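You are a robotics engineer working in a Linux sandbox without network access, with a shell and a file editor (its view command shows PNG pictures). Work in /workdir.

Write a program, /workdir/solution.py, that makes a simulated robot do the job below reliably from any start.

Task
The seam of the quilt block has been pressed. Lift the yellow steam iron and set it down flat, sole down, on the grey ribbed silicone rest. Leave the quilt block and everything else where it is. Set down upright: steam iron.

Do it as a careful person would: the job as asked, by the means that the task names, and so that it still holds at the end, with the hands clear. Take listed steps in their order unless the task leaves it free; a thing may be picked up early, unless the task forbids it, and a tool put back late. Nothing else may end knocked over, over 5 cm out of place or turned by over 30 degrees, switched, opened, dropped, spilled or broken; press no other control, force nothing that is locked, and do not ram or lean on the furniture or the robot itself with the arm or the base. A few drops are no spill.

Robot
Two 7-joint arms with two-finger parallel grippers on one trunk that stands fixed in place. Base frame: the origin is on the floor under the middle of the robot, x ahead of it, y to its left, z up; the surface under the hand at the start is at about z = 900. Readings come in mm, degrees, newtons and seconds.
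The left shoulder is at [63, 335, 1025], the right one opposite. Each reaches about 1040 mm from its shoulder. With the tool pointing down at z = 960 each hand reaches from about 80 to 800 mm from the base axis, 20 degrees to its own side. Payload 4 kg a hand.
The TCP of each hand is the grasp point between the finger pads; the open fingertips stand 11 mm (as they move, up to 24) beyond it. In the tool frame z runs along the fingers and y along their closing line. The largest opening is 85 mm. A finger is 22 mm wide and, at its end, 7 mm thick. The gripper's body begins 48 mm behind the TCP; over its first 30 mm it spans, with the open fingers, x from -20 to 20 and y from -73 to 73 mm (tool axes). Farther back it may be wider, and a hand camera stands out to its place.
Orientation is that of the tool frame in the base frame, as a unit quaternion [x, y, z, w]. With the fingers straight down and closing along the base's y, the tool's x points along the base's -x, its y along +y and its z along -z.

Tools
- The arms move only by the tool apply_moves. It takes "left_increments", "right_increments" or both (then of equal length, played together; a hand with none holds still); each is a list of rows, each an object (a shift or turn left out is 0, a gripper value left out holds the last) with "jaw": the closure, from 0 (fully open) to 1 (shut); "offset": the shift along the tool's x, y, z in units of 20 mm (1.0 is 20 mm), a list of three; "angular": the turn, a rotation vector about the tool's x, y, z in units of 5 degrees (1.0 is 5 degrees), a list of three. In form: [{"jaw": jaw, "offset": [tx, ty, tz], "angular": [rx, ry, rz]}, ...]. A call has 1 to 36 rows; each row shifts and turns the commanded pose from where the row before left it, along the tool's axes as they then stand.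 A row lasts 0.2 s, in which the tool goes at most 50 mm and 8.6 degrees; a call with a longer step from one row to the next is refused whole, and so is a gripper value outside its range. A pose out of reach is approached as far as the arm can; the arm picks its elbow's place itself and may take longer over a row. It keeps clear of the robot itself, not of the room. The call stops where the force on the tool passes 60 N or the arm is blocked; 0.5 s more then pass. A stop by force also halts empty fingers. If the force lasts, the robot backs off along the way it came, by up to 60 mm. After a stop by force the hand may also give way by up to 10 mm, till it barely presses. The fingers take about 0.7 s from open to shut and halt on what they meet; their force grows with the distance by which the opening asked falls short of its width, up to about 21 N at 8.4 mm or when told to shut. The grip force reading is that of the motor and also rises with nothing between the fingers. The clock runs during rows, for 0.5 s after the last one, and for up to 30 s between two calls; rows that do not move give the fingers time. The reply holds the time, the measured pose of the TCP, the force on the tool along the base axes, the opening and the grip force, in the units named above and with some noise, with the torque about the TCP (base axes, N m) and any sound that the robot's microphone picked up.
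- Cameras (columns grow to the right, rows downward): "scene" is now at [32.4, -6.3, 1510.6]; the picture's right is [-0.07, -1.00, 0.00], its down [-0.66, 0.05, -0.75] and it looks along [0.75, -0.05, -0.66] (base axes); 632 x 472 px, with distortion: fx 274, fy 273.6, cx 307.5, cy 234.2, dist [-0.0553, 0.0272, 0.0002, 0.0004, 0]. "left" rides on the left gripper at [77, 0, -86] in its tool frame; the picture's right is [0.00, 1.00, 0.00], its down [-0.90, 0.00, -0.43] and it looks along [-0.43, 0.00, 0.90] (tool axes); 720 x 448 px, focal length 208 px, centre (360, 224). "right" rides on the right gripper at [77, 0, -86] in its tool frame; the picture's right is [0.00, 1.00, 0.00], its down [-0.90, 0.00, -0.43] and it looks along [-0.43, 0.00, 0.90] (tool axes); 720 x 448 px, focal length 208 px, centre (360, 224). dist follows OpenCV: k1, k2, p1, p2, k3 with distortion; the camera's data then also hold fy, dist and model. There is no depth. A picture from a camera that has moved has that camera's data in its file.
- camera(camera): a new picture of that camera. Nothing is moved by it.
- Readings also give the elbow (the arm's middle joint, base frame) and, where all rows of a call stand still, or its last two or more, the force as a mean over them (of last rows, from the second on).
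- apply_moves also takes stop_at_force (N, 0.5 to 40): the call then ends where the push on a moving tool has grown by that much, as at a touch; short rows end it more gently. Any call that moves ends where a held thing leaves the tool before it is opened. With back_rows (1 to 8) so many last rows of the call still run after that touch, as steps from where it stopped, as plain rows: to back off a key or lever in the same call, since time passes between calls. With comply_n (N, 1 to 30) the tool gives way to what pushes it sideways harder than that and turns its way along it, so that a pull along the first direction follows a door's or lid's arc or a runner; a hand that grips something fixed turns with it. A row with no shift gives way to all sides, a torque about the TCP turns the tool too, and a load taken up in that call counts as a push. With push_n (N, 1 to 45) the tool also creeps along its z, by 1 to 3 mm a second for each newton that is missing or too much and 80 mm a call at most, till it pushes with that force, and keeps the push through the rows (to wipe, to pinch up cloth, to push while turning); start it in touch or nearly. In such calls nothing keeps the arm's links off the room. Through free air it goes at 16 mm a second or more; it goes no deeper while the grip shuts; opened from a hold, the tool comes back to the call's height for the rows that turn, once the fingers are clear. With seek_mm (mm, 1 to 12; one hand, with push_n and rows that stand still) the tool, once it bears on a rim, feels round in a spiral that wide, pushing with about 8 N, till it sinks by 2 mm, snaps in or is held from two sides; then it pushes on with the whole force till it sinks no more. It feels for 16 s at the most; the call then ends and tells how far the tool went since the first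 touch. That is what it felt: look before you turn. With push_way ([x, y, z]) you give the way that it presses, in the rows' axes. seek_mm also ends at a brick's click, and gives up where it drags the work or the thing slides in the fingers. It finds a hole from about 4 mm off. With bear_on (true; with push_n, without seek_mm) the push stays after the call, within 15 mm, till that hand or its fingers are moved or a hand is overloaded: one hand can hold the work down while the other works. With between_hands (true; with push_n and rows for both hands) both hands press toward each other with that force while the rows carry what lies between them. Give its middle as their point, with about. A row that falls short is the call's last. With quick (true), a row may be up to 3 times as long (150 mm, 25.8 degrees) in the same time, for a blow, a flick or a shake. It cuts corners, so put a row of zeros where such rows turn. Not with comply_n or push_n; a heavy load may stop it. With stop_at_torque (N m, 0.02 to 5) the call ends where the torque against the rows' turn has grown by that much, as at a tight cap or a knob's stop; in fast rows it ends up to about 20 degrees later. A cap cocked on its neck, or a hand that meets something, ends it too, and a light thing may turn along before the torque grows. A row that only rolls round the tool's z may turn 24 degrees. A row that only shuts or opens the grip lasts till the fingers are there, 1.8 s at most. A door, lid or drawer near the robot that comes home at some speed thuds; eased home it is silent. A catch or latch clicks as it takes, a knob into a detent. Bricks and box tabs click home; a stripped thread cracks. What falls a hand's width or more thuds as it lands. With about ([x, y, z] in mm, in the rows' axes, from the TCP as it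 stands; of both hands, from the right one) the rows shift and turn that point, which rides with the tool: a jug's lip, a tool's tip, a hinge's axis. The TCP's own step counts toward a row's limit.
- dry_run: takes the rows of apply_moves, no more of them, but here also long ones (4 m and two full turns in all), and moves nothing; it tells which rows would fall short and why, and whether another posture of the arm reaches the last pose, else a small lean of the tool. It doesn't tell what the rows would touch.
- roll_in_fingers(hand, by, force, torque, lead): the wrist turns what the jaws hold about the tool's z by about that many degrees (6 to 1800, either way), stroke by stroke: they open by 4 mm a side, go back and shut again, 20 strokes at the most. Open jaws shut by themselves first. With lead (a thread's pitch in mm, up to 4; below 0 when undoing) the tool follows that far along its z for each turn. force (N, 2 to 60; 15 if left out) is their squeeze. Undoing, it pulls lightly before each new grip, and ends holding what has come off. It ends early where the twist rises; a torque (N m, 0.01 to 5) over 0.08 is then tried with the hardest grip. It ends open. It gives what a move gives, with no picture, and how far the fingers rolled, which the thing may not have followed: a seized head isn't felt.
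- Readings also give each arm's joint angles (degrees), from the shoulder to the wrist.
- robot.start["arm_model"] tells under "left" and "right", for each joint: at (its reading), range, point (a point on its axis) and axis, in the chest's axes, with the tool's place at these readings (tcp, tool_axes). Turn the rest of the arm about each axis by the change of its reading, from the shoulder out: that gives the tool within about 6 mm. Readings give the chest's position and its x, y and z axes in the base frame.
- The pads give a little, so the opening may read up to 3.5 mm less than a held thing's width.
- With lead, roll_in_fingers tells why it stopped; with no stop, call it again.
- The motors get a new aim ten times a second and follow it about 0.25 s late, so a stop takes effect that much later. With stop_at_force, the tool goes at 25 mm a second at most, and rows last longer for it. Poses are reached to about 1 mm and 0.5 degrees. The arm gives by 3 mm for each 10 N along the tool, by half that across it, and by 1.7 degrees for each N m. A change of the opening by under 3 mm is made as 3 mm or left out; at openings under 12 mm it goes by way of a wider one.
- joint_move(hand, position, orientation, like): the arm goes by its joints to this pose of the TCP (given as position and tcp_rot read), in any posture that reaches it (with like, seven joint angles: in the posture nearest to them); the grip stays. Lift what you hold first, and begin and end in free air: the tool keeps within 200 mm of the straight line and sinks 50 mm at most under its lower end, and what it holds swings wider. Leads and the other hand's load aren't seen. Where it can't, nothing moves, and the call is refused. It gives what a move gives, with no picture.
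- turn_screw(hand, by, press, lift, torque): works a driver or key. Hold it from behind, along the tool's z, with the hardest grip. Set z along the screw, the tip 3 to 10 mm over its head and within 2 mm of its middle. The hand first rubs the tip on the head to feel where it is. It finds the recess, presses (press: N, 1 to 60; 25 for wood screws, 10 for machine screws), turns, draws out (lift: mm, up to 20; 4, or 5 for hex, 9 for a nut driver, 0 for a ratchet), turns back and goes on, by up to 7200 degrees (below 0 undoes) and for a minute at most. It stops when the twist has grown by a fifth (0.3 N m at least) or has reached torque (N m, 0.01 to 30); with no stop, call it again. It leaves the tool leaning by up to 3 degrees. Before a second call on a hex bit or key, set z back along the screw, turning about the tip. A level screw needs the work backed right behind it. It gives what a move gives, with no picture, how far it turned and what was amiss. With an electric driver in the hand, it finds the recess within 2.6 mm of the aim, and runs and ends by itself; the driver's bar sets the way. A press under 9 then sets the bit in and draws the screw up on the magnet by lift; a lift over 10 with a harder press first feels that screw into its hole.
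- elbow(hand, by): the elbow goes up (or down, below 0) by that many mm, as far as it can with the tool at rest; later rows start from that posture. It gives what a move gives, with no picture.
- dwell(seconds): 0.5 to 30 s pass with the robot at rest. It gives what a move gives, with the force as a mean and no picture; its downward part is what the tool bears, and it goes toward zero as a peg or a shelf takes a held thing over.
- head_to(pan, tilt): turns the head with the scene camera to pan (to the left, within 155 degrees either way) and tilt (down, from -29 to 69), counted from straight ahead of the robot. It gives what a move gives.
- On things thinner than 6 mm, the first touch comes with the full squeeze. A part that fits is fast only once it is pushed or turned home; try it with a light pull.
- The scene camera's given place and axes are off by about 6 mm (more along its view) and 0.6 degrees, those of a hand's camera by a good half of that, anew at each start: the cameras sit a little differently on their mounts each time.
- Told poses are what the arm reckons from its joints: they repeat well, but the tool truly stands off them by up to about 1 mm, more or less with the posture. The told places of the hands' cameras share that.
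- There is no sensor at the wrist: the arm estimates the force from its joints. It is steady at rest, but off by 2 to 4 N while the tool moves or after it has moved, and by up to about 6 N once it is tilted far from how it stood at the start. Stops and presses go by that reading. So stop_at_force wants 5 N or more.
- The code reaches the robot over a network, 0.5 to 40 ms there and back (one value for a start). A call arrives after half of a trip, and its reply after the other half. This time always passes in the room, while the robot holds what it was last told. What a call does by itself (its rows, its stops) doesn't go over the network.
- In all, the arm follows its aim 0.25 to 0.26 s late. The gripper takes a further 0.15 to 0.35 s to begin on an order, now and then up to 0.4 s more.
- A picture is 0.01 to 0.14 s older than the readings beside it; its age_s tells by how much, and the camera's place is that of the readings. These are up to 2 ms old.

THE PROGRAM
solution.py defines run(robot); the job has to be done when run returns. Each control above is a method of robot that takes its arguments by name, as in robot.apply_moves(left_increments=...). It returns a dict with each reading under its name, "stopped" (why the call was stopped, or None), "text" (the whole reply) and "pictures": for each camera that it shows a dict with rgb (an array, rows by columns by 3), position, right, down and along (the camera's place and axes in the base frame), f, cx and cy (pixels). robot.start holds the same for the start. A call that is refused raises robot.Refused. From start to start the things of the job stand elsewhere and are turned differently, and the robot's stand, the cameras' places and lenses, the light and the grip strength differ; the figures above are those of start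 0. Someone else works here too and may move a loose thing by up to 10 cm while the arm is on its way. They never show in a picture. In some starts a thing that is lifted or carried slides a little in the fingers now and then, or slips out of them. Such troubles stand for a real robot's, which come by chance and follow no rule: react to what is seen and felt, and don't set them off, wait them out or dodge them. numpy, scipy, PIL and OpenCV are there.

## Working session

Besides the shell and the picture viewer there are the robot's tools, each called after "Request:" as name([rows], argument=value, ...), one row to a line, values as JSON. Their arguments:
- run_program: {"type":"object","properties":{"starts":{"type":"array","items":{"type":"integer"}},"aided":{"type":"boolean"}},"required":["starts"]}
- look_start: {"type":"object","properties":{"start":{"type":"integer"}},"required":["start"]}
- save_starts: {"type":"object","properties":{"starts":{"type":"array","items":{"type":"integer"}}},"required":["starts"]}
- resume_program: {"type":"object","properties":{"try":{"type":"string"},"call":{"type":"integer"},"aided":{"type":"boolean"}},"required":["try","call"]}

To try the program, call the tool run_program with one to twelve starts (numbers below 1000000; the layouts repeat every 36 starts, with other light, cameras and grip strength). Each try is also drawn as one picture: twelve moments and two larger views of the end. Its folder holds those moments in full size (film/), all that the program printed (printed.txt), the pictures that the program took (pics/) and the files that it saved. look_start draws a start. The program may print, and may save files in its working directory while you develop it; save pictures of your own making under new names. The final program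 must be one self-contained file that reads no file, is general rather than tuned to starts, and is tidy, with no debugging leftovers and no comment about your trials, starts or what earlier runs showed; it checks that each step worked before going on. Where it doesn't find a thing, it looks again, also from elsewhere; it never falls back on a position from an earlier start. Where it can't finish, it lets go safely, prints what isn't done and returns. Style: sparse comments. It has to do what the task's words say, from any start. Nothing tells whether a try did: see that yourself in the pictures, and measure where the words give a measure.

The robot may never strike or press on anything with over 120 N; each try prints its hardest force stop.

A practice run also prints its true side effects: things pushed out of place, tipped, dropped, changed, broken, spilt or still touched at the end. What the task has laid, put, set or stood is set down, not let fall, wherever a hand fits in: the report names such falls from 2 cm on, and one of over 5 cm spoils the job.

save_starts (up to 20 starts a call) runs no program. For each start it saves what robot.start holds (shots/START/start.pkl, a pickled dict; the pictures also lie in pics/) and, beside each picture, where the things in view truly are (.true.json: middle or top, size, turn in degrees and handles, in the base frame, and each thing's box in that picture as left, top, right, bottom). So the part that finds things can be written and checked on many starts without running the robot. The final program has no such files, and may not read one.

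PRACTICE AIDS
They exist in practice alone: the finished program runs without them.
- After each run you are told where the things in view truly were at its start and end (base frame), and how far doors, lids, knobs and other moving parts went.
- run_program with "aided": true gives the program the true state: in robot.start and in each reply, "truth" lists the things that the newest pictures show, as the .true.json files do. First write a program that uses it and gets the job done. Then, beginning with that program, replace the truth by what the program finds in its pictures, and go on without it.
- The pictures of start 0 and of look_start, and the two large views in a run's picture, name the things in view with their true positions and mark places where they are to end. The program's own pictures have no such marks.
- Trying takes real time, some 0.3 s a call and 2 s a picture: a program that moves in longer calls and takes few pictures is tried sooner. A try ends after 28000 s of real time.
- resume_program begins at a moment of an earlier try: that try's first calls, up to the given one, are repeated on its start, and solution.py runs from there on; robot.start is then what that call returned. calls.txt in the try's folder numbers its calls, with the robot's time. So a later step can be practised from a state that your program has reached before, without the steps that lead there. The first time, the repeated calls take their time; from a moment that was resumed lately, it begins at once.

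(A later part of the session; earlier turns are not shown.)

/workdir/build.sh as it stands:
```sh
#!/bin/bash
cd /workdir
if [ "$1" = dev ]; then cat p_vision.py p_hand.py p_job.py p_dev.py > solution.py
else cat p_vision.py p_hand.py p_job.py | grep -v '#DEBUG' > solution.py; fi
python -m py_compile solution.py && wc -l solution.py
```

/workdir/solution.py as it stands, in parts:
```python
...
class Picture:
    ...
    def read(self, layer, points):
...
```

View /workdir/pics/a.png

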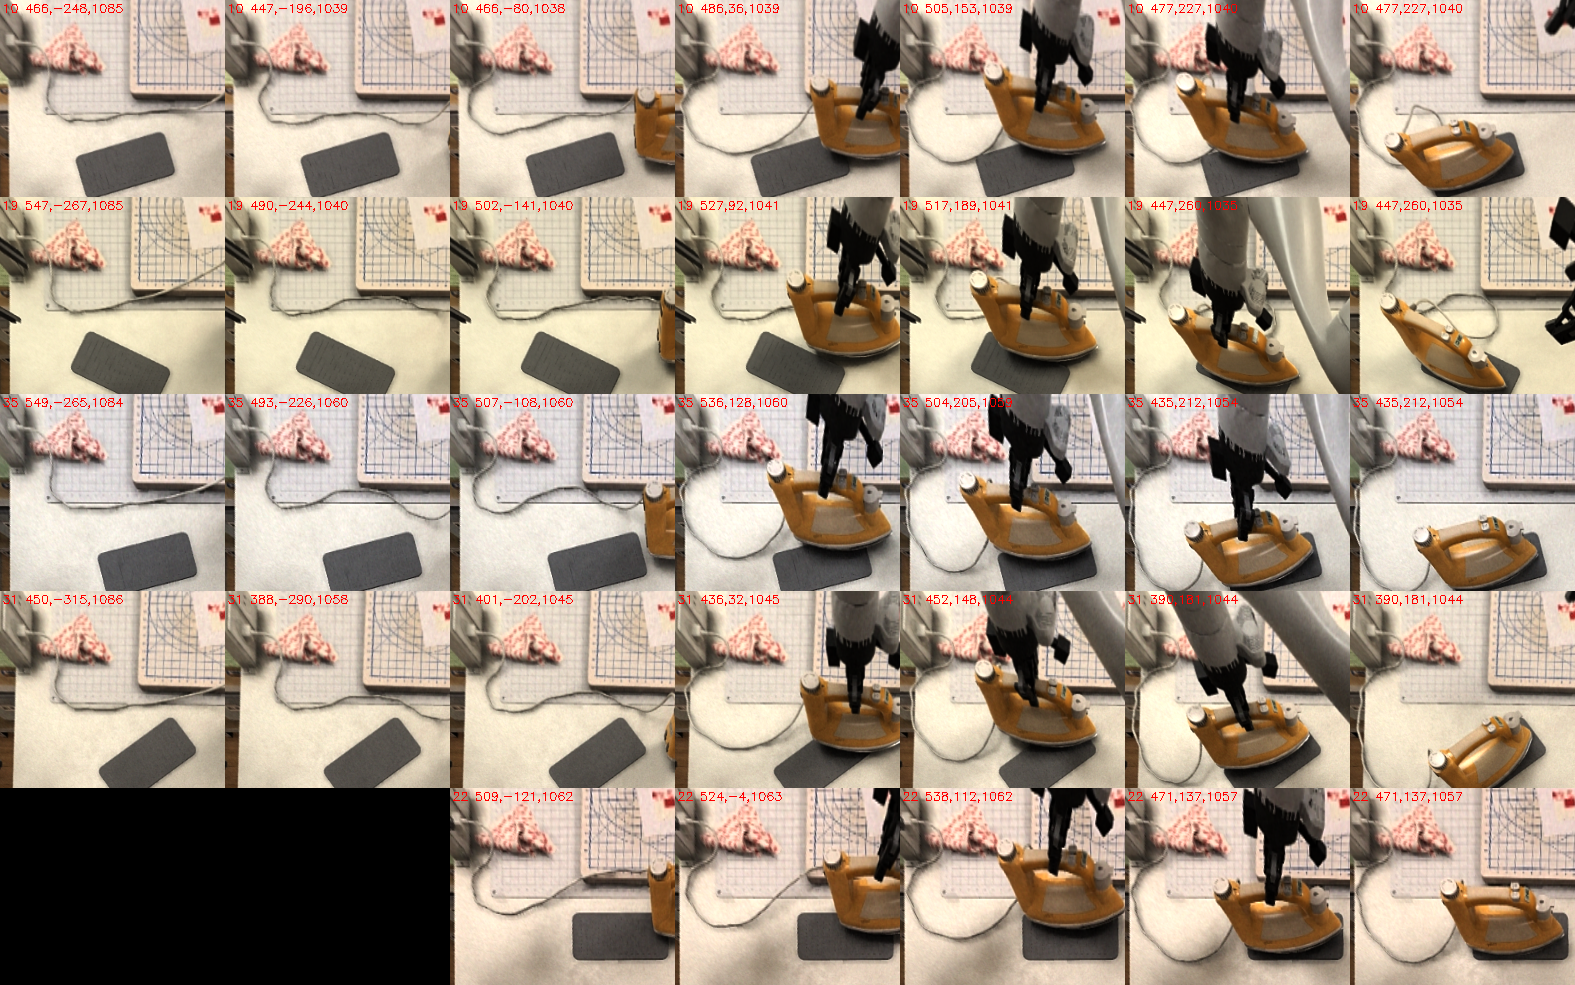

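```bash
cd /workdir; ./build.sh; grep -n -E 'DEBUG|log\(|log_move|truth|pickle|open\(|err\(' solution.py; awk 'length>120{print FILENAME": "FNR": "length}' solution.py; python3 -m pyflakes solution.py 2>&1 | head; sed -n 1,305p solution.py; ls runs | sed 's/.*start//' | sort -n | uniq | tr '\n' ' '
```

```text
839 solution.py
python3.13: No module named pyflakes
"""Lift the steam iron off the quilt block and set it down flat on its silicone rest.

Lengths are mm, angles degrees. A pose is (x, y, z, yaw, pitch, roll); that of the iron is
taken at the middle of its handle, so a hand with the iron's pose grips it from straight above.
"""
from contextlib import suppress

import cv2
import numpy as np
from scipy.optimize import least_squares
from scipy.spatial.transform import Rotation

TABLE_Z = 900.0
REST_Z = TABLE_Z + 6
REST_HALF = np.array([150.0, 72.5])

# The iron in its own axes (to the nose, to the left, up from the sole).
GRIP = np.array([-19.0, 0, 126])
MIDDLE = np.array([12.0, 0, 0])

# Left halves of its convex parts, each with how yellow it looks.
YELLOW, BEIGE, WHITE = 255, 76, 0
BODY = [
    (YELLOW, [(147, 0, 13), (127, 17, 14), (95, 34, 14), (56, 47, 14), (10, 56, 13), (-52, 59, 13),
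              (-109, 50, 14), (-142, 39, 12), (-147, 0, 19), (-145, 28, 59), (-148, 0, 65),
              (-61, 0, 78), (46, 0, 80), (108, 12, 68), (-51, 51, 53), (39, 44, 45)]),
    (BEIGE, [(-79, 54, 46), (-30, 54, 42), (29, 50, 41), (71, 38, 44), (42, 10, 76), (-51, 8, 77),
             (-10, 43, 57)])]
POST_AND_DIAL = [
    (YELLOW, [(-140, 29, 54), (-104, 35, 62), (-97, 21, 128), (-108, 21, 142), (-142, 22, 135),
              (-149, 7, 132)]),
    (WHITE, [(-146, 0, 144), (-139, 16, 145), (-124, 20, 149), (-110, 16, 151), (-106, 0, 153),
             (-105, 10, 144), (-123, 20, 141), (-140, 10, 141)])]
HANDLE = [
    (YELLOW, [(-102, 12, 117), (-102, 16, 132), (-40, 15, 126), (45, 12, 116), (45, 13, 128),
              (-40, 6, 137)]),
    (YELLOW, [(14, 17, 128), (47, 22, 128), (69, 16, 115), (82, 19, 65), (61, 16, 77), (40, 18, 112)]),
    (BEIGE, [(-88, 14, 137), (-88, 5, 140), (-30, 11, 135), (-30, 3, 138), (16, 13, 134), (14, 6, 136)]),
    (WHITE, [(50, 16, 133), (60, 16, 126)]),
    (WHITE, [(20, 16, 142), (25, 20, 142), (37, 16, 139), (21, 19, 133), (36, 18, 134)])]
FILLER_LID = [
    (WHITE, [(77, 0, 113), (78, 17, 111), (92, 24, 109), (110, 16, 104), (113, 0, 102), (113, 7, 74),
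             (98, 21, 78), (78, 14, 76)])]
HEEL_LABELS = [(WHITE, [(-149, 17, 66), (-149, 17, 88)]), (WHITE, [(-149, 15, 118), (-149, 15, 132)])]

# The outline of an open finger pad as the hand's camera sees it (tool axes).
PAD_EDGE = [(11, 48, 7.1), (11, 41.1, 7.1), (-11, 43, 11.1), (-11, 42.8, -20)]

MIRROR = np.array([1, -1, 1])
UP = np.array([0.0, 0, 1])


def heading(angle):
    return np.array([np.cos(np.radians(angle)), np.sin(np.radians(angle)), 0.0])


def wrap(angle, period=360):
    return (angle + period / 2) % period - period / 2


def turn_of(pose):
    return Rotation.from_euler('ZXY', [pose[3], -pose[5], -pose[4]], degrees=True).as_matrix()


def point_of(iron, point):
    return iron[:3] + turn_of(iron) @ (point - GRIP)


def plane_grid(xs, ys, z):
    x, y = np.meshgrid(xs, ys)
    return np.dstack([x, y, np.full(x.shape, z)])


class Picture:
    """A white-balanced picture that is read at points of the room."""

    def __init__(self, data):
        self.data = data
        self.eye = np.array(data['position'], float)
        self.error = (8.0, 8.0) if 'dist' in data else (2.5, 2.5)
        rgb = cv2.GaussianBlur(data['rgb'].astype(np.float32), (0, 0), 0.6)
        some = rgb.reshape(-1, 3)[::7]
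        top = some.max(1)
        pale = (top < 250) & (some.min(1) > 0.7 * top)
        pale &= top >= np.median(top[pale])
        cast = np.median(some[pale] / some[pale].mean(1, keepdims=True), 0)
        red, green, blue = (rgb / cast).astype(np.float32).transpose(2, 0, 1)
        white = np.float32(np.percentile(green, 85))
        self.warmth = (red - blue) / (red + 8)
        hue = (green - blue) / np.maximum(red - blue, 1)
        warmth, ochre = (cv2.GaussianBlur(layer, (0, 0), 1.2) for layer in (self.warmth, self.warmth * hue))
        wood = ((warmth > 0.25) & (warmth < 0.44) & (ochre < 0.555 * warmth)).astype(np.uint8)
        wood = cv2.dilate(cv2.medianBlur(wood, 5), np.ones((3, 3)))
        self.yellow = np.clip((self.warmth - 0.1) / 0.35, 0, 1) * np.clip((hue - 0.44) / 0.08, 0, 1)
        self.light = green / white
        self.black = np.clip((0.58 - np.maximum(red, green) / white) / 0.2, 0, 1)
        self.unhidden = ((cv2.erode(red, np.ones((3, 3))) > 0.27 * white) & (wood == 0)).astype(np.float32)

    def read(self, layer, points):
        d = self.data
        ray = points - self.eye
        depth = np.maximum(ray @ d['along'], 1e-3)
        x, y = np.clip(ray @ d['right'] / depth, -3, 3), np.clip(ray @ d['down'] / depth, -3, 3)
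        k1, k2, p1, p2, k3 = d.get('dist', [0] * 5)
        r = x * x + y * y
        gain = 1 + k1 * r + k2 * r ** 2 + k3 * r ** 3
        column = d['f'] * (x * gain + 2 * p1 * x * y + p2 * (r + 2 * x * x)) + d['cx'] - 0.5
        row = d.get('fy', d['f']) * (y * gain + p1 * (r + 2 * y * y) + 2 * p2 * x * y) + d['cy'] - 0.5
        return cv2.remap(layer, column.astype(np.float32), row.astype(np.float32), cv2.INTER_LINEAR)


def mount_error(picture, tcp, axes):
    """How far a hand's camera sits off its told place (tool axes), judged by its open finger pads."""
    edge = np.vstack([np.linspace(*PAD_EDGE[i:i + 2], count + 2)[1:-1] for i, count in enumerate((6, 10, 14))])
    points = np.array([edge, edge * MIRROR])
    error = np.zeros(3)
    for blur in (5, 2.5, 1.2):
        blurred = cv2.GaussianBlur(picture.black, (0, 0), blur)

        def off_edge(shift):
            return picture.read(blurred, tcp + (points - shift) @ axes.T).ravel() - 0.5

        def slopes(shift):
            return np.transpose([off_edge(shift + d) - off_edge(shift - d) for d in np.eye(3) / 2])

        fit = least_squares(off_edge, error, slopes, loss='soft_l1', f_scale=0.1)
        error = fit.x
    return error if np.median(np.abs(fit.fun)) < 0.2 and np.linalg.norm(error) < 20 else np.zeros(3)


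class IronView:
    """The part of a picture round a pose of the iron, to be compared with a painting of it."""
    SIZE = 220

    def __init__(self, picture, iron):
        self.eye = picture.eye
        sight = point_of(iron, 70 * UP) - self.eye
        distance = np.linalg.norm(sight)
        right = np.cross(picture.data['down'], sight)
        self.axes = np.array([v / np.linalg.norm(v) for v in (right, np.cross(sight, right), sight)])
        self.focal = np.sqrt(max(distance ** 2 - 1e4, 1e4)) / 2
        ticks = (np.arange(self.SIZE) - (self.SIZE - 1) / 2) / self.focal
        points = self.eye + 100 * plane_grid(ticks, ticks, 1.0) @ self.axes
        self.yellow = picture.read(picture.yellow, points)
        self.unhidden = picture.read(picture.unhidden, points)

    def paint(self, iron):
        turn = turn_of(iron)
        eye = turn.T @ (self.eye - iron[:3]) + GRIP
        far_side = MIRROR ** int(eye[1] > 0)
        parts = [(tint, half * side) for side in (far_side, far_side * MIRROR) for tint, half in BODY]
        for group in sorted((POST_AND_DIAL + HEEL_LABELS * int(eye[0] < -170), HANDLE, FILLER_LID),
                            key=lambda group: -abs(np.mean(group[0][1], 0)[0] - eye[0])):
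            parts += [(tint, np.vstack([half, half * MIRROR])) for tint, half in group]
        canvas = np.zeros((2 * self.SIZE, 2 * self.SIZE), np.uint8)
        for tint, corners in parts:
            seen = (corners - eye) @ (self.axes @ turn).T
            pixels = seen[:, :2] / np.maximum(seen[:, 2:], 5) * 2 * self.focal + self.SIZE - 0.5
            cv2.fillConvexPoly(canvas, cv2.convexHull((pixels * 16).astype(np.int32)), tint, cv2.LINE_AA, 4)
        return cv2.resize(canvas, (self.SIZE, self.SIZE), interpolation=cv2.INTER_AREA) / np.float32(255)

    def misfit(self, iron, blur):
        stride = int(blur)
        difference = (self.paint(iron) - self.yellow) * self.unhidden
        return cv2.GaussianBlur(difference, (0, 0), blur)[::stride, ::stride].ravel()

    def fit(self, guess, doubt, blurs):
        iron, prior = guess.copy(), 1 / np.array(doubt, float) ** 2
        for blur in blurs:
            steps = blur * np.array([0.5, 0.5, 0.5, 0.3, 0.3, 0.5])
            for _ in range(7):
                misfit = self.misfit(iron, blur)
                slopes = np.array([(self.misfit(iron + d, blur) - self.misfit(iron - d, blur)) / (2 * d.sum())
                                   for d in np.diag(steps)])
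                weighted = slopes * int(blur) ** 2 / (1 + (misfit / 0.3) ** 2)
                change = np.linalg.solve(weighted @ slopes.T + np.diag(prior),
                                         weighted @ misfit + prior * (iron - guess))
                iron -= change
                if np.abs(change / steps).max() < 0.15:
                    break
        return iron

    def likeness(self, iron):
        painted = self.paint(iron)
        judged = (cv2.dilate(painted, np.ones((13, 13))) > 0.1) & (self.unhidden > 0.5)
        if painted[judged].sum() < 0.25 * painted.sum() or self.yellow[judged].std() < 0.05:
            return 0.0
        return np.corrcoef(painted[judged], self.yellow[judged])[0, 1]


def track_iron(picture, guess, likeness=0.68, doubt=(10, 10, 10, 5, 5, 3)):
    """The iron's pose if the picture shows it near the guess, else None."""
    iron = IronView(picture, guess).fit(guess, doubt, (6, 3))
    view = IronView(picture, iron)
    iron = view.fit(iron, doubt, (1.5,))
    return iron if view.likeness(iron) > likeness else None


def search_iron(picture):
    """The iron's pose, wherever it stands on the table, else None."""
    grid = plane_grid(np.arange(150, 1150, 5.0), np.arange(-700, 700, 5.0), TABLE_Z + 80)
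    yellow = picture.read(picture.yellow * picture.unhidden, grid)
    blobs = cv2.GaussianBlur(yellow, (0, 0), 14) - cv2.GaussianBlur(yellow, (0, 0), 35)
    for _ in range(4):
        row, column = np.unravel_index(blobs.argmax(), blobs.shape)
        cv2.circle(blobs, (int(column), int(row)), 30, -1, -1)
        guesses = [np.r_[grid[row, column] + 60 * UP, yaw, 0, 0] for yaw in range(-150, 210, 30)]
        view = IronView(picture, guesses[0])
        fits = [view.fit(guess, (20, 20, 3, 10, 0.5, 0.5), (10, 5)) for guess in guesses]
        iron = track_iron(picture, max(fits, key=view.likeness), 0.8)
        if iron is not None:
            return iron
    return None


def mat_and_table(picture, points):
    """How much the points look like the dark grey mat, and like the bare table."""
    light, grey = picture.read(picture.light, points), np.abs(picture.read(picture.warmth, points)) < 0.13
    light = light / max(np.percentile(light, 85), 0.3)
    return grey * (light > 0.24) * np.clip((0.76 - light) / 0.1, 0, 1), grey * np.clip((light - 0.7) / 0.1, 0, 1)


def search_rest(picture, centre, radius):
    """The likeliest (x, y, yaw) of a dark mat with bare table round it."""
    ticks = np.arange(-radius - 190, radius + 191, 5.0)
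    grid = plane_grid(centre[0] + ticks, centre[1] + ticks, REST_Z)
    mat, table = np.float32(mat_and_table(picture, grid))
    local = plane_grid(np.arange(-190, 191, 5.0), np.arange(-190, 191, 5.0), 0.0)
    best, rest = -np.inf, None
    for yaw in range(-180, 0, 3):
        out = np.maximum(np.abs(local @ heading(yaw)) - REST_HALF[0], np.abs(local @ heading(yaw + 90)) - REST_HALF[1])
        rim = np.where(np.abs(out) < 20, -np.sign(out), 0).astype(np.float32)
        score = (cv2.matchTemplate(mat, rim + np.float32(0.2) * (out < 0) - (out > 0) * np.abs(rim), cv2.TM_CCORR)
                 - cv2.matchTemplate(table, (out < 0) + np.float32(0.3) * rim, cv2.TM_CCORR))
        row, column = np.unravel_index(score.argmax(), score.shape)
        if score[row, column] > best:
            best, rest = score[row, column], np.r_[grid[row + 38, column + 38, :2], yaw]
    return rest


def rest_edges(picture, rest):
    """Points (x, y, side) near the outline of the rest where mat meets table."""
    found = []
    for side in range(4):
        normal, tangent = heading(rest[2] + 90 * side), heading(rest[2] + 90 * side + 90)
        middle = np.r_[rest[:2], REST_Z] + REST_HALF[side % 2] * normal
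        if (picture.eye - middle) @ normal > 0:
            middle[2] = TABLE_Z
        span = REST_HALF[1 - side % 2] - 20
        points = middle + plane_grid(np.arange(-24.0, 25), np.arange(-span, span, 5), 0.0) @ [normal, tangent, UP]
        light, warmth = picture.read(picture.light, points), picture.read(picture.warmth, points)
        for line, level, warm in zip(points, light, warmth):
            at = int(np.argmax(level[10:] - level[:-10]))
            inner, outer = level[at], level[at + 10]
            if outer > 0.55 and 0.25 < inner / outer < 0.8 and np.abs(warm[at:at + 11]).max() < 0.15:
                share = np.clip((level[at:at + 11] - inner) / (outer - inner), 0, 1)
                x, y, _ = line[at] + normal * (10.5 - share.sum())
                found.append((x, y, side))
    return np.array(found).reshape(-1, 3)


def fit_rest(pictures, guess, again=True):
    """The rest's pose near the guess, and how many edge points bear it out on each side."""
    edges = [rest_edges(picture, guess) for picture in pictures]
    owner = np.concatenate([np.full(len(points), i) for i, points in enumerate(edges)])
    points, sides = np.vstack(edges)[:, :2], np.vstack(edges)[:, 2].astype(int)
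    doubts = np.array([(*picture.error, 0.008) for picture in pictures])
    sights = np.array([guess[:2] - picture.eye[:2] for picture in pictures])
    sights = (sights / np.linalg.norm(sights, axis=1, keepdims=True))[owner]

    def gaps(values):
        # Each camera may see the table a little shifted, along and across its sight, and scaled.
        errors = (values[3:].reshape(-1, 3) * doubts)[owner]
        shifts = errors[:, :1] * sights + errors[:, 1:2] * sights[:, ::-1] * [-1, 1]
        normals = np.array([heading(values[2] + 90 * side)[:2] for side in range(4)])[sides]
        outward = ((points - shifts - values[:2]) * normals).sum(1)
        return outward - REST_HALF[sides % 2] * (1 + errors[:, 2])

    fit = np.r_[guess, np.zeros(doubts.size)]
    for width in (10, 6, 4, 3, 2, 2):
        weights = 0.5 / (1 + (gaps(fit) / width) ** 2)
        fit = least_squares(lambda v: np.r_[weights * gaps(v), (v[:3] - guess) / 30, v[3:]], fit).x
    if again:
        return fit_rest(pictures, fit[:3], False)
    return fit[:3], np.bincount(sides[np.abs(gaps(fit)) < 3], minlength=4)


def track_rest(pictures, guess):
    """The rest's (x, y, yaw) if it still lies about where it did, else None."""
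    rest, support = fit_rest(pictures, guess)
    near = np.linalg.norm((rest - guess)[:2]) < 25 and abs(rest[2] - guess[2]) < 5
    return rest if near and support[::2].sum() >= 8 and support[1::2].sum() >= 24 else None


def lies_at(pictures, rest):
    """Whether what shows of the rest's edges beside the iron bears out that it still lies there."""
    seen, support = fit_rest(pictures, rest)
    along, across = (abs((seen - rest)[:2] @ heading(rest[2] + turn)[:2]) for turn in (0, 90))
    return support[1::2].sum() >= 20 and along < 20 and across < 12 and abs(seen[2] - rest[2]) < 4


def find_rest(pictures, centre, radius):
    """The rest's (x, y, yaw), its yaw pointing to the robot's right, else None."""
    for picture in pictures:
        rest, support = fit_rest(pictures, search_rest(picture, centre, radius))
0 1 4 5 6 8 9 10 12 13 18 19 22 29 31 34 35 36 41 44 46 54 55 57 61 62 66 67 70 71 75 77 80 82 85 90 91 93 97 98 106 107 114 116 128 130 135 139 140 142 143 1000 1003 1006 1009 1012 1015 1018 1021 1024 1027 1030 1033 
```

```bash
cd /workdir; python3 - <<'E'
import ast,re,collections
s=open('solution.py').read(); t=ast.parse(s)
names=[n.name for n in ast.walk(t) if isinstance(n,(ast.FunctionDef,ast.ClassDef))]
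names+=[x.id for n in t.body if isinstance(n,ast.Assign) for tg in n.targets for x in ast.walk(tg) if isinstance(x,ast.Name)]
print([n for n in names if len(re.findall(r'\b'+n+r'\b',s))<2])
E
cp solution.py solution_036.py; md5sum solution.py
```

```text
['run']
e3b41b41cd02ea6ad7a885b0414fca42  solution.py
```

Request:
run_program(starts=[2016,2017,2018,2019,2020,2021,2022,2023,2024,2025,2026,2027])

```text
start 2016: the program ran to its end; ended at 94 s after 60 calls; force stops 0; side effects: none; picture: runs/036_start2016/film.png
truly, at the start (base frame, mm): steam iron middle [891.0, -90.0, 997.0], turned 52.0 degrees; silicone iron rest middle [493.0, 36.0, 903.0], turned -173.0 degrees; iron heat dial middle [814.0, -187.0, 1073.0], turned to 0.0 degrees (shut 0.0, open 210.0); checked fabric strip middle [733.0, -332.0, 903.0], its own corners [[688.0, -301.0, 903.0], [688.0, -339.0, 903.0], [779.0, -360.0, 903.0], [778.0, -323.0, 903.0]], 100% lying open; flowered fabric strip middle [735.0, -337.0, 904.0], its own corners [[689.0, -307.0, 904.0], [690.0, -344.0, 904.0], [780.0, -365.0, 903.0], [779.0, -328.0, 903.0]], 100% lying open; dotted fabric strip middle [736.0, -340.0, 906.0], its own corners [[687.0, -316.0, 906.0], [693.0, -352.0, 903.0], [785.0, -363.0, 904.0], [779.0, -326.0, 903.0]], 100% lying open; iron cord middle [669.0, 215.0, 921.0]
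truly, at the end (base frame, mm): steam iron middle [492.0, 51.0, 977.0], turned -83.0 degrees; silicone iron rest middle [493.0, 36.0, 903.0], turned -173.0 degrees; iron heat dial middle [477.0, 174.0, 1053.0], turned to 0.0 degrees (shut 0.0, open 210.0); iron filler lid middle [503.0, -40.0, 1012.0], turned to -0.0 degrees (shut 0.0, open 88.0); iron cord middle [576.0, 440.0, 918.0]; checked fabric strip middle [733.0, -332.0, 903.0], its own corners [[688.0, -301.0, 903.0], [688.0, -339.0, 903.0], [779.0, -360.0, 903.0], [778.0, -323.0, 903.0]], 100% lying open; flowered fabric strip middle [735.0, -337.0, 904.0], its own corners [[689.0, -307.0, 904.0], [690.0, -344.0, 904.0], [780.0, -365.0, 903.0], [779.0, -328.0, 903.0]], 100% lying open; dotted fabric strip middle [736.0, -340.0, 906.0], its own corners [[687.0, -316.0, 906.0], [693.0, -352.0, 903.0], [785.0, -363.0, 904.0], [779.0, -326.0, 903.0]], 100% lying open; iron steam button middle [505.0, 25.0, 1042.0], slid to -0.0 (shut 0.0, open 4.0); iron spray button middle [485.0, 23.0, 1042.0], slid to -0.0 (shut 0.0, open 4.0); pale dotted fabric strip middle [733.0, -417.0, 903.0], its own corners [[680.0, -383.0, 903.0], [678.0, -420.0, 903.0], [787.0, -448.0, 903.0], [788.0, -411.0, 903.0]], 100% lying open; pale flowered fabric strip middle [735.0, -421.0, 904.0], its own corners [[678.0, -394.0, 904.0], [681.0, -431.0, 903.0], [792.0, -445.0, 903.0], [789.0, -408.0, 903.0]], 100% lying open; plain fabric strip middle [736.0, -425.0, 905.0], its own corners [[678.0, -401.0, 907.0], [682.0, -436.0, 903.0], [794.0, -448.0, 903.0], [790.0, -411.0, 904.0]], 100% lying open; leaf print cotton middle [816.0, 419.0, 912.0], its own corners [[761.0, 376.0, 903.0], [787.0, 305.0, 905.0], [931.0, 403.0, 908.0], [818.0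, 563.0, 900.0]], 52% lying open; dark striped fabric strip middle [733.0, -501.0, 903.0], its own corners [[666.0, -467.0, 903.0], [665.0, -504.0, 903.0], [800.0, -532.0, 904.0], [801.0, -495.0, 904.0]], 100% lying open; iron plug middle [800.0, 558.0, 955.0], turned 0.0 degrees
truly, parts that move: iron heat dial turns from 0 (shut) to 210 (open) degrees: 0 at the start, 0 to 0 on the way, 0 at the end; thread tension dial turns from -90 (shut) to 90 (open) degrees: -0 at the start, -0 to -0 on the way, -0 at the end; iron steam button slides from 0 (shut) to 4 (open) mm: -0 at the start, -0 to -0 on the way, -0 at the end; iron spray button slides from 0 (shut) to 4 (open) mm: -0 at the start, -0 to -0 on the way, -0 at the end; iron filler lid turns from 0 (shut) to 88 (open) degrees: -0 at the start, -0 to -0 on the way, -0 at the end; bobbin cover slides from 0 (shut) to 45 (open) mm: 0 at the start, 0 to 0 on the way, 0 at the end
The iron stands flat on its rest.

start 2017: the program ran to its end; ended at 94 s after 61 calls; force stops 0; side effects: none; picture: runs/036_start2017/film.png
truly, at the start (base frame, mm): steam iron middle [841.0, -140.0, 997.0], turned 52.0 degrees; silicone iron rest middle [395.0, 35.0, 903.0], turned -172.0 degrees; iron cord middle [619.0, 165.0, 921.0]
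truly, at the end (base frame, mm): steam iron middle [392.0, 49.0, 977.0], turned -82.0 degrees; silicone iron rest middle [395.0, 35.0, 903.0], turned -172.0 degrees; iron heat dial middle [374.0, 171.0, 1053.0], turned to 0.0 degrees (shut 0.0, open 210.0); iron filler lid middle [405.0, -42.0, 1012.0], turned to -0.0 degrees (shut 0.0, open 88.0); iron cord middle [507.0, 418.0, 918.0]; iron steam button middle [406.0, 23.0, 1042.0], slid to -0.0 (shut 0.0, open 4.0); iron spray button middle [385.0, 20.0, 1042.0], slid to -0.0 (shut 0.0, open 4.0); checked fabric strip middle [683.0, -382.0, 903.0], its own corners [[638.0, -351.0, 903.0], [638.0, -389.0, 903.0], [729.0, -410.0, 903.0], [728.0, -373.0, 903.0]], 100% lying open; flowered fabric strip middle [684.0, -387.0, 904.0], its own corners [[639.0, -357.0, 904.0], [640.0, -394.0, 904.0], [730.0, -415.0, 903.0], [729.0, -378.0, 903.0]], 100% lying open; dotted fabric strip middle [686.0, -390.0, 906.0], its own corners [[637.0, -367.0, 906.0], [642.0, -402.0, 903.0], [735.0, -413.0, 904.0], [729.0, -376.0, 903.0]], 100% lying open; pale dotted fabric strip middle [683.0, -467.0, 903.0], its own corners [[629.0, -433.0, 903.0], [628.0, -470.0, 903.0], [737.0, -499.0, 903.0], [738.0, -461.0, 903.0]], 100% lying open; pale flowered fabric strip middle [685.0, -471.0, 904.0], its own corners [[627.0, -444.0, 904.0], [631.0, -481.0, 903.0], [742.0, -496.0, 903.0], [739.0, -458.0, 903.0]], 100% lying open; plain fabric strip middle [686.0, -475.0, 905.0], its own corners [[628.0, -451.0, 907.0], [632.0, -486.0, 903.0], [744.0, -498.0, 903.0], [740.0, -461.0, 904.0]], 100% lying open; leaf print cotton middle [766.0, 369.0, 912.0], its own corners [[711.0, 326.0, 903.0], [737.0, 255.0, 905.0], [881.0, 353.0, 908.0], [768.0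, 513.0, 900.0]], 52% lying open; iron plug middle [750.0, 508.0, 955.0], turned 0.0 degrees; sewn centre patches middle [833.0, -81.0, 926.0], its own corners [[799.0, -55.0, 926.0], [810.0, -118.0, 926.0], [867.0, -108.0, 926.0], [857.0, -45.0, 926.0]], 100% lying open
truly, parts that move: iron heat dial turns from 0 (shut) to 210 (open) degrees: 0 at the start, 0 to 0 on the way, 0 at the end; thread tension dial turns from -90 (shut) to 90 (open) degrees: -0 at the start, -0 to -0 on the way, -0 at the end; iron steam button slides from 0 (shut) to 4 (open) mm: -0 at the start, -0 to -0 on the way, -0 at the end; iron spray button slides from 0 (shut) to 4 (open) mm: -0 at the start, -0 to -0 on the way, -0 at the end; iron filler lid turns from 0 (shut) to 88 (open) degrees: -0 at the start, -0 to -0 on the way, -0 at the end; bobbin cover slides from 0 (shut) to 45 (open) mm: 0 at the start, 0 to 0 on the way, 0 at the end
The iron stands flat on its rest.

start 2018: the program ran to its end; ended at 92 s after 60 calls; force stops 0; side effects: none; picture: runs/036_start2018/film.png
truly, at the start (base frame, mm): steam iron middle [791.0, -140.0, 997.0], turned 52.0 degrees; silicone iron rest middle [361.0, 33.0, 903.0], turned -9.0 degrees; iron heat dial middle [714.0, -237.0, 1073.0], turned to 0.0 degrees (shut 0.0, open 210.0); iron cord middle [569.0, 165.0, 921.0]; checked fabric strip middle [633.0, -382.0, 903.0], its own corners [[588.0, -351.0, 903.0], [588.0, -389.0, 903.0], [679.0, -410.0, 903.0], [678.0, -373.0, 903.0]], 100% lying open; flowered fabric strip middle [635.0, -387.0, 904.0], its own corners [[589.0, -357.0, 904.0], [590.0, -394.0, 904.0], [680.0, -415.0, 903.0], [679.0, -378.0, 903.0]], 100% lying open; dotted fabric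 strip middle [636.0, -390.0, 906.0], its own corners [[587.0, -366.0, 906.0], [593.0, -402.0, 903.0], [685.0, -413.0, 904.0], [679.0, -376.0, 903.0]], 100% lying open; iron steam button middle [800.0, -112.0, 1063.0], slid to -0.0 (shut 0.0, open 4.0); pale dotted fabric strip middle [633.0, -467.0, 903.0], its own corners [[580.0, -433.0, 903.0], [578.0, -470.0, 903.0], [687.0, -498.0, 903.0], [688.0, -461.0, 903.0]], 100% lying open; pale flowered fabric strip middle [635.0, -471.0, 904.0], its own corners [[578.0, -444.0, 904.0], [581.0, -481.0, 903.0], [692.0, -495.0, 903.0], [689.0, -458.0, 903.0]], 100% lying open; iron spray button middle [816.0, -125.0, 1063.0], slid to -0.0 (shut 0.0, open 4.0); plain fabric strip middle [636.0, -475.0, 905.0], its own corners [[578.0, -451.0, 907.0], [582.0, -486.0, 903.0], [694.0, -498.0, 903.0], [690.0, -461.0, 904.0]], 100% lying open
truly, at the end (base frame, mm): steam iron middle [358.0, 47.0, 977.0], turned -99.0 degrees; silicone iron rest middle [361.0, 33.0, 903.0], turned -9.0 degrees; iron heat dial middle [378.0, 169.0, 1053.0], turned to 0.0 degrees (shut 0.0, open 210.0); iron filler lid middle [343.0, -44.0, 1012.0], turned to -0.0 degrees (shut 0.0, open 88.0); iron cord middle [493.0, 414.0, 917.0]; iron steam button middle [364.0, 18.0, 1042.0], slid to -0.0 (shut 0.0, open 4.0); iron spray button middle [343.0, 22.0, 1042.0], slid to -0.0 (shut 0.0, open 4.0); leaf print cotton middle [716.0, 369.0, 912.0], its own corners [[661.0, 326.0, 903.0], [687.0, 255.0, 905.0], [831.0, 353.0, 908.0], [718.0, 513.0, 900.0]], 52% lying open; iron plug middle [700.0, 508.0, 955.0], turned 0.0 degrees; checked fabric strip middle [633.0, -382.0, 903.0], its own corners [[588.0, -351.0, 903.0], [588.0, -389.0, 903.0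], [679.0, -410.0, 903.0], [678.0, -373.0, 903.0]], 100% lying open; flowered fabric strip middle [635.0, -387.0, 904.0], its own corners [[589.0, -357.0, 904.0], [590.0, -394.0, 904.0], [680.0, -415.0, 903.0], [679.0, -378.0, 903.0]], 100% lying open; dotted fabric strip middle [636.0, -390.0, 906.0], its own corners [[587.0, -366.0, 906.0], [593.0, -402.0, 903.0], [685.0, -413.0, 904.0], [679.0, -376.0, 903.0]], 100% lying open; pale dotted fabric strip middle [633.0, -467.0, 903.0], its own corners [[580.0, -433.0, 903.0], [578.0, -470.0, 903.0], [687.0, -498.0, 903.0], [688.0, -461.0, 903.0]], 100% lying open; pale flowered fabric strip middle [635.0, -471.0, 904.0], its own corners [[578.0, -444.0, 904.0], [581.0, -481.0, 903.0], [692.0, -495.0, 903.0], [689.0, -458.0, 903.0]], 100% lying open; plain fabric strip middle [636.0, -475.0, 905.0], its own corners [[578.0, -451.0, 907.0], [582.0, -486.0, 903.0], [694.0, -498.0, 903.0], [690.0, -461.0, 904.0]], 100% lying open; dark striped fabric strip middle [633.0, -551.0, 903.0], its own corners [[566.0, -517.0, 903.0], [565.0, -554.0, 903.0], [700.0, -582.0, 904.0], [701.0, -545.0, 904.0]], 100% lying open
truly, parts that move: iron heat dial turns from 0 (shut) to 210 (open) degrees: 0 at the start, 0 to 0 on the way, 0 at the end; iron steam button slides from 0 (shut) to 4 (open) mm: -0 at the start, -0 to -0 on the way, -0 at the end; iron spray button slides from 0 (shut) to 4 (open) mm: -0 at the start, -0 to -0 on the way, -0 at the end; needle bar slides from 0 (shut) to 24 (open) mm: 0.1 at the start, 0.1 to 0.1 on the way, 0.1 at the end; thread tension dial turns from -90 (shut) to 90 (open) degrees: -0 at the start, -0 to -0 on the way, -0 at the end; iron filler lid turns from 0 (shut) to 88 (open) degrees: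 -0 at the start, -0 to -0 on the way, -0 at the end; bobbin cover slides from 0 (shut) to 45 (open) mm: 0 at the start, 0 to 0 on the way, 0 at the end
The iron stands flat on its rest.

start 2019: the program ran to its end; ended at 99 s after 60 calls; force stops 0; side effects: none; picture: runs/036_start2019/film.png
truly, at the start (base frame, mm): steam iron middle [841.0, -90.0, 997.0], turned 52.0 degrees; silicone iron rest middle [420.0, 32.0, 903.0], turned 165.0 degrees; iron cord middle [619.0, 215.0, 921.0]; iron heat dial middle [764.0, -187.0, 1073.0], turned to 0.0 degrees (shut 0.0, open 210.0); checked fabric strip middle [683.0, -332.0, 903.0], its own corners [[638.0, -301.0, 903.0], [638.0, -339.0, 903.0], [729.0, -360.0, 903.0], [728.0, -323.0, 903.0]], 100% lying open; flowered fabric strip middle [684.0, -337.0, 904.0], its own corners [[639.0, -307.0, 904.0], [640.0, -344.0, 904.0], [730.0, -365.0, 903.0], [729.0, -328.0, 903.0]], 100% lying open; dotted fabric strip middle [686.0, -340.0, 906.0], its own corners [[637.0, -317.0, 906.0], [642.0, -352.0, 903.0], [735.0, -363.0, 904.0], [729.0, -326.0, 903.0]], 100% lying open; pale dotted fabric strip middle [683.0, -417.0, 903.0], its own corners [[629.0, -383.0, 903.0], [628.0, -420.0, 903.0], [737.0, -449.0, 903.0], [738.0, -411.0, 903.0]], 100% lying open; pale flowered fabric strip middle [685.0, -421.0, 904.0], its own corners [[627.0, -394.0, 904.0], [631.0, -431.0, 903.0], [742.0, -446.0, 903.0], [739.0, -408.0, 903.0]], 100% lying open; plain fabric strip middle [686.0, -425.0, 905.0], its own corners [[628.0, -401.0, 907.0], [632.0, -436.0, 903.0], [744.0, -448.0, 903.0], [740.0, -411.0, 904.0]], 100% lying open
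truly, at the end (base frame, mm): steam iron middle [418.0, 44.0, 977.0], turned -104.0 degrees; silicone iron rest middle [420.0, 32.0, 903.0], turned 165.0 degrees; iron heat dial middle [448.0, 164.0, 1053.0], turned to 0.0 degrees (shut 0.0, open 210.0); iron filler lid middle [395.0, -44.0, 1012.0], turned to -0.0 degrees (shut 0.0, open 88.0); iron cord middle [549.0, 425.0, 918.0]; iron steam button middle [421.0, 15.0, 1042.0], slid to -0.0 (shut 0.0, open 4.0); iron spray button middle [401.0, 21.0, 1042.0], slid to -0.0 (shut 0.0, open 4.0); leaf print cotton middle [766.0, 419.0, 912.0], its own corners [[711.0, 376.0, 903.0], [737.0, 305.0, 905.0], [881.0, 403.0, 908.0], [768.0, 563.0, 900.0]], 52% lying open; checked fabric strip middle [683.0, -332.0, 903.0], its own corners [[638.0, -301.0, 903.0], [638.0, -339.0, 903.0], [729.0, -360.0, 903.0], [728.0, -323.0, 903.0]], 100% lying open; flowered fabric strip middle [684.0, -337.0, 904.0], its own corners [[639.0, -307.0, 904.0], [640.0, -344.0, 904.0], [730.0, -365.0, 903.0], [729.0, -328.0, 903.0]], 100% lying open; dotted fabric strip middle [686.0, -340.0, 906.0], its own corners [[637.0, -317.0, 906.0], [642.0, -352.0, 903.0], [735.0, -363.0, 904.0], [729.0, -326.0, 903.0]], 100% lying open; iron plug middle [750.0, 558.0, 955.0], turned 0.0 degrees; pale dotted fabric strip middle [683.0, -417.0, 903.0], its own corners [[629.0, -383.0, 903.0], [628.0, -420.0, 903.0], [737.0, -449.0, 903.0], [738.0, -411.0, 903.0]], 100% lying open; pale flowered fabric strip middle [685.0, -421.0, 904.0], its own corners [[627.0, -394.0, 904.0], [631.0, -431.0, 903.0], [742.0, -446.0, 903.0], [739.0, -408.0, 903.0]], 100% lying open; plain fabric strip middle [686.0, -425.0, 905.0], its own corners [[628.0, -401.0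, 907.0], [632.0, -436.0, 903.0], [744.0, -448.0, 903.0], [740.0, -411.0, 904.0]], 100% lying open; dark striped fabric strip middle [683.0, -501.0, 903.0], its own corners [[616.0, -468.0, 903.0], [615.0, -504.0, 903.0], [750.0, -532.0, 904.0], [751.0, -495.0, 904.0]], 100% lying open
truly, parts that move: iron heat dial turns from 0 (shut) to 210 (open) degrees: 0 at the start, 0 to 0 on the way, 0 at the end; presser foot lever turns from 0 (shut) to 50 (open) degrees: 49.4 at the start, 49.4 to 49.4 on the way, 49.4 at the end; thread tension dial turns from -90 (shut) to 90 (open) degrees: -0 at the start, -0 to -0 on the way, -0 at the end; iron steam button slides from 0 (shut) to 4 (open) mm: -0 at the start, -0 to -0 on the way, -0 at the end; iron spray button slides from 0 (shut) to 4 (open) mm: -0 at the start, -0 to -0 on the way, -0 at the end; iron filler lid turns from 0 (shut) to 88 (open) degrees: -0 at the start, -0 to -0 on the way, -0 at the end; bobbin cover slides from 0 (shut) to 45 (open) mm: 0 at the start, 0 to 0 on the way, 0 at the end
The iron stands flat on its rest.

start 2020: the program ran to its end; ended at 94 s after 59 calls; force stops 0; side effects: none; picture: runs/036_start2020/film.png
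truly, at the start (base frame, mm): steam iron middle [841.0, -40.0, 997.0], turned 52.0 degrees; silicone iron rest middle [410.0, 30.0, 903.0], turned -8.0 degrees; iron cord middle [619.0, 265.0, 921.0]; iron heat dial middle [764.0, -137.0, 1073.0], turned to 0.0 degrees (shut 0.0, open 210.0)
truly, at the end (base frame, mm): steam iron middle [408.0, 46.0, 977.0], turned -98.0 degrees; silicone iron rest middle [410.0, 30.0, 903.0], turned -8.0 degrees; iron heat dial middle [426.0, 168.0, 1053.0], turned to 0.0 degrees (shut 0.0, open 210.0); iron filler lid middle [394.0, -45.0, 1012.0], turned to -0.0 degrees (shut 0.0, open 88.0); iron cord middle [553.0, 463.0, 918.0]; iron steam button middle [414.0, 17.0, 1042.0], slid to -0.0 (shut 0.0, open 4.0); iron spray button middle [393.0, 20.0, 1042.0], slid to -0.0 (shut 0.0, open 4.0); checked fabric strip middle [683.0, -282.0, 903.0], its own corners [[638.0, -251.0, 903.0], [638.0, -289.0, 903.0], [729.0, -310.0, 903.0], [728.0, -273.0, 903.0]], 100% lying open; dotted fabric strip middle [686.0, -290.0, 906.0], its own corners [[637.0, -267.0, 906.0], [642.0, -302.0, 903.0], [735.0, -313.0, 904.0], [729.0, -276.0, 903.0]], 100% lying open; flowered fabric strip middle [684.0, -287.0, 904.0], its own corners [[639.0, -257.0, 904.0], [640.0, -294.0, 904.0], [730.0, -315.0, 903.0], [729.0, -278.0, 903.0]], 100% lying open; pale dotted fabric strip middle [683.0, -367.0, 903.0], its own corners [[629.0, -333.0, 903.0], [628.0, -370.0, 903.0], [737.0, -399.0, 903.0], [738.0, -361.0, 903.0]], 100% lying open; pale flowered fabric strip middle [685.0, -371.0, 904.0], its own corners [[627.0, -344.0, 904.0], [631.0, -381.0, 903.0], [742.0, -396.0, 903.0], [739.0, -358.0, 903.0]], 100% lying open; plain fabric strip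 middle [686.0, -375.0, 905.0], its own corners [[628.0, -351.0, 907.0], [632.0, -386.0, 903.0], [744.0, -398.0, 903.0], [740.0, -361.0, 904.0]], 100% lying open; leaf print cotton middle [766.0, 469.0, 912.0], its own corners [[711.0, 426.0, 903.0], [737.0, 355.0, 905.0], [881.0, 453.0, 908.0], [768.0, 613.0, 900.0]], 52% lying open; dark striped fabric strip middle [683.0, -451.0, 903.0], its own corners [[616.0, -418.0, 903.0], [615.0, -454.0, 903.0], [750.0, -482.0, 904.0], [751.0, -445.0, 904.0]], 100% lying open; dark leafy fabric strip middle [684.0, -457.0, 905.0], its own corners [[618.0, -421.0, 904.0], [616.0, -457.0, 903.0], [750.0, -488.0, 903.0], [752.0, -452.0, 905.0]], 100% lying open
truly, parts that move: iron heat dial turns from 0 (shut) to 210 (open) degrees: 0 at the start, 0 to 0 on the way, 0 at the end; thread tension dial turns from -90 (shut) to 90 (open) degrees: -0 at the start, -0 to -0 on the way, -0 at the end; presser foot lever turns from 0 (shut) to 50 (open) degrees: 49.4 at the start, 49.4 to 49.4 on the way, 49.4 at the end; iron steam button slides from 0 (shut) to 4 (open) mm: -0 at the start, -0 to -0 on the way, -0 at the end; iron filler lid turns from 0 (shut) to 88 (open) degrees: -0 at the start, -0 to -0 on the way, -0 at the end; bobbin cover slides from 0 (shut) to 45 (open) mm: 0 at the start, 0 to 0 on the way, 0 at the end; iron spray button slides from 0 (shut) to 4 (open) mm: -0 at the start, -0 to -0 on the way, -0 at the end
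The iron stands flat on its rest.

start 2021: the program ran to its end; ended at 87 s after 58 calls; force stops 0; side effects: none; picture: runs/036_start2021/film.png
truly, at the start (base frame, mm): steam iron middle [841.0, -140.0, 997.0], turned 52.0 degrees; silicone iron rest middle [388.0, -177.0, 903.0], turned 1.0 degrees; iron cord middle [619.0, 165.0, 921.0]; iron heat dial middle [764.0, -237.0, 1073.0], turned to 0.0 degrees (shut 0.0, open 210.0); iron steam button middle [850.0, -112.0, 1063.0], slid to -0.0 (shut 0.0, open 4.0)
truly, at the end (base frame, mm): steam iron middle [390.0, -166.0, 977.0], turned -89.0 degrees; silicone iron rest middle [388.0, -177.0, 903.0], turned 1.0 degrees; iron heat dial middle [387.0, -42.0, 1053.0], turned to 0.0 degrees (shut 0.0, open 210.0); iron filler lid middle [392.0, -257.0, 1012.0], turned to -0.0 degrees (shut 0.0, open 88.0); iron steam button middle [401.0, -193.0, 1042.0], slid to -0.0 (shut 0.0, open 4.0); iron spray button middle [380.0, -193.0, 1042.0], slid to -0.0 (shut 0.0, open 4.0); iron cord middle [640.0, 231.0, 927.0]; pale dotted fabric strip middle [683.0, -467.0, 903.0], its own corners [[629.0, -433.0, 903.0], [628.0, -470.0, 903.0], [737.0, -499.0, 903.0], [738.0, -461.0, 903.0]], 100% lying open; plain fabric strip middle [686.0, -475.0, 905.0], its own corners [[628.0, -451.0, 907.0], [632.0, -486.0, 903.0], [744.0, -498.0, 903.0], [740.0, -461.0, 904.0]], 100% lying open; pale flowered fabric strip middle [685.0, -471.0, 904.0], its own corners [[627.0, -444.0, 904.0], [631.0, -481.0, 903.0], [742.0, -496.0, 903.0], [739.0, -458.0, 903.0]], 100% lying open; dotted fabric strip middle [686.0, -390.0, 906.0], its own corners [[637.0, -367.0, 906.0], [642.0, -402.0, 903.0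], [735.0, -413.0, 904.0], [729.0, -376.0, 903.0]], 100% lying open; flowered fabric strip middle [684.0, -387.0, 904.0], its own corners [[639.0, -357.0, 904.0], [640.0, -394.0, 904.0], [730.0, -415.0, 903.0], [729.0, -378.0, 903.0]], 100% lying open; checked fabric strip middle [683.0, -382.0, 903.0], its own corners [[638.0, -351.0, 903.0], [638.0, -389.0, 903.0], [729.0, -410.0, 903.0], [728.0, -373.0, 903.0]], 100% lying open; dark striped fabric strip middle [683.0, -551.0, 903.0], its own corners [[616.0, -518.0, 903.0], [615.0, -554.0, 903.0], [750.0, -582.0, 904.0], [751.0, -545.0, 904.0]], 100% lying open; dark leafy fabric strip middle [684.0, -557.0, 905.0], its own corners [[618.0, -521.0, 904.0], [616.0, -557.0, 903.0], [750.0, -588.0, 903.0], [752.0, -552.0, 905.0]], 100% lying open; thread tension dial middle [807.0, -546.0, 1140.0], turned to -0.0 degrees (shut -90.0, open 90.0)
truly, parts that move: iron heat dial turns from 0 (shut) to 210 (open) degrees: 0 at the start, 0 to 0 on the way, 0 at the end; iron steam button slides from 0 (shut) to 4 (open) mm: -0 at the start, -0 to -0 on the way, -0 at the end; presser foot lever turns from 0 (shut) to 50 (open) degrees: 49.4 at the start, 49.4 to 49.4 on the way, 49.4 at the end; thread tension dial turns from -90 (shut) to 90 (open) degrees: -0 at the start, -0 to -0 on the way, -0 at the end; needle bar slides from 0 (shut) to 24 (open) mm: 0.1 at the start, 0.1 to 0.1 on the way, 0.1 at the end; iron spray button slides from 0 (shut) to 4 (open) mm: -0 at the start, -0 to -0 on the way, -0 at the end; iron filler lid turns from 0 (shut) to 88 (open) degrees: -0 at the start, -0 to -0 on the way, -0 at the end; bobbin cover slides from 0 (shut) to 45 (open) mm: 0 at the start, 0 to 0 on the way, 0 at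 the end
The iron stands flat on its rest.

start 2022: the program ran to its end; ended at 115 s after 76 calls; force stops 0; side effects: none; picture: runs/036_start2022/film.png
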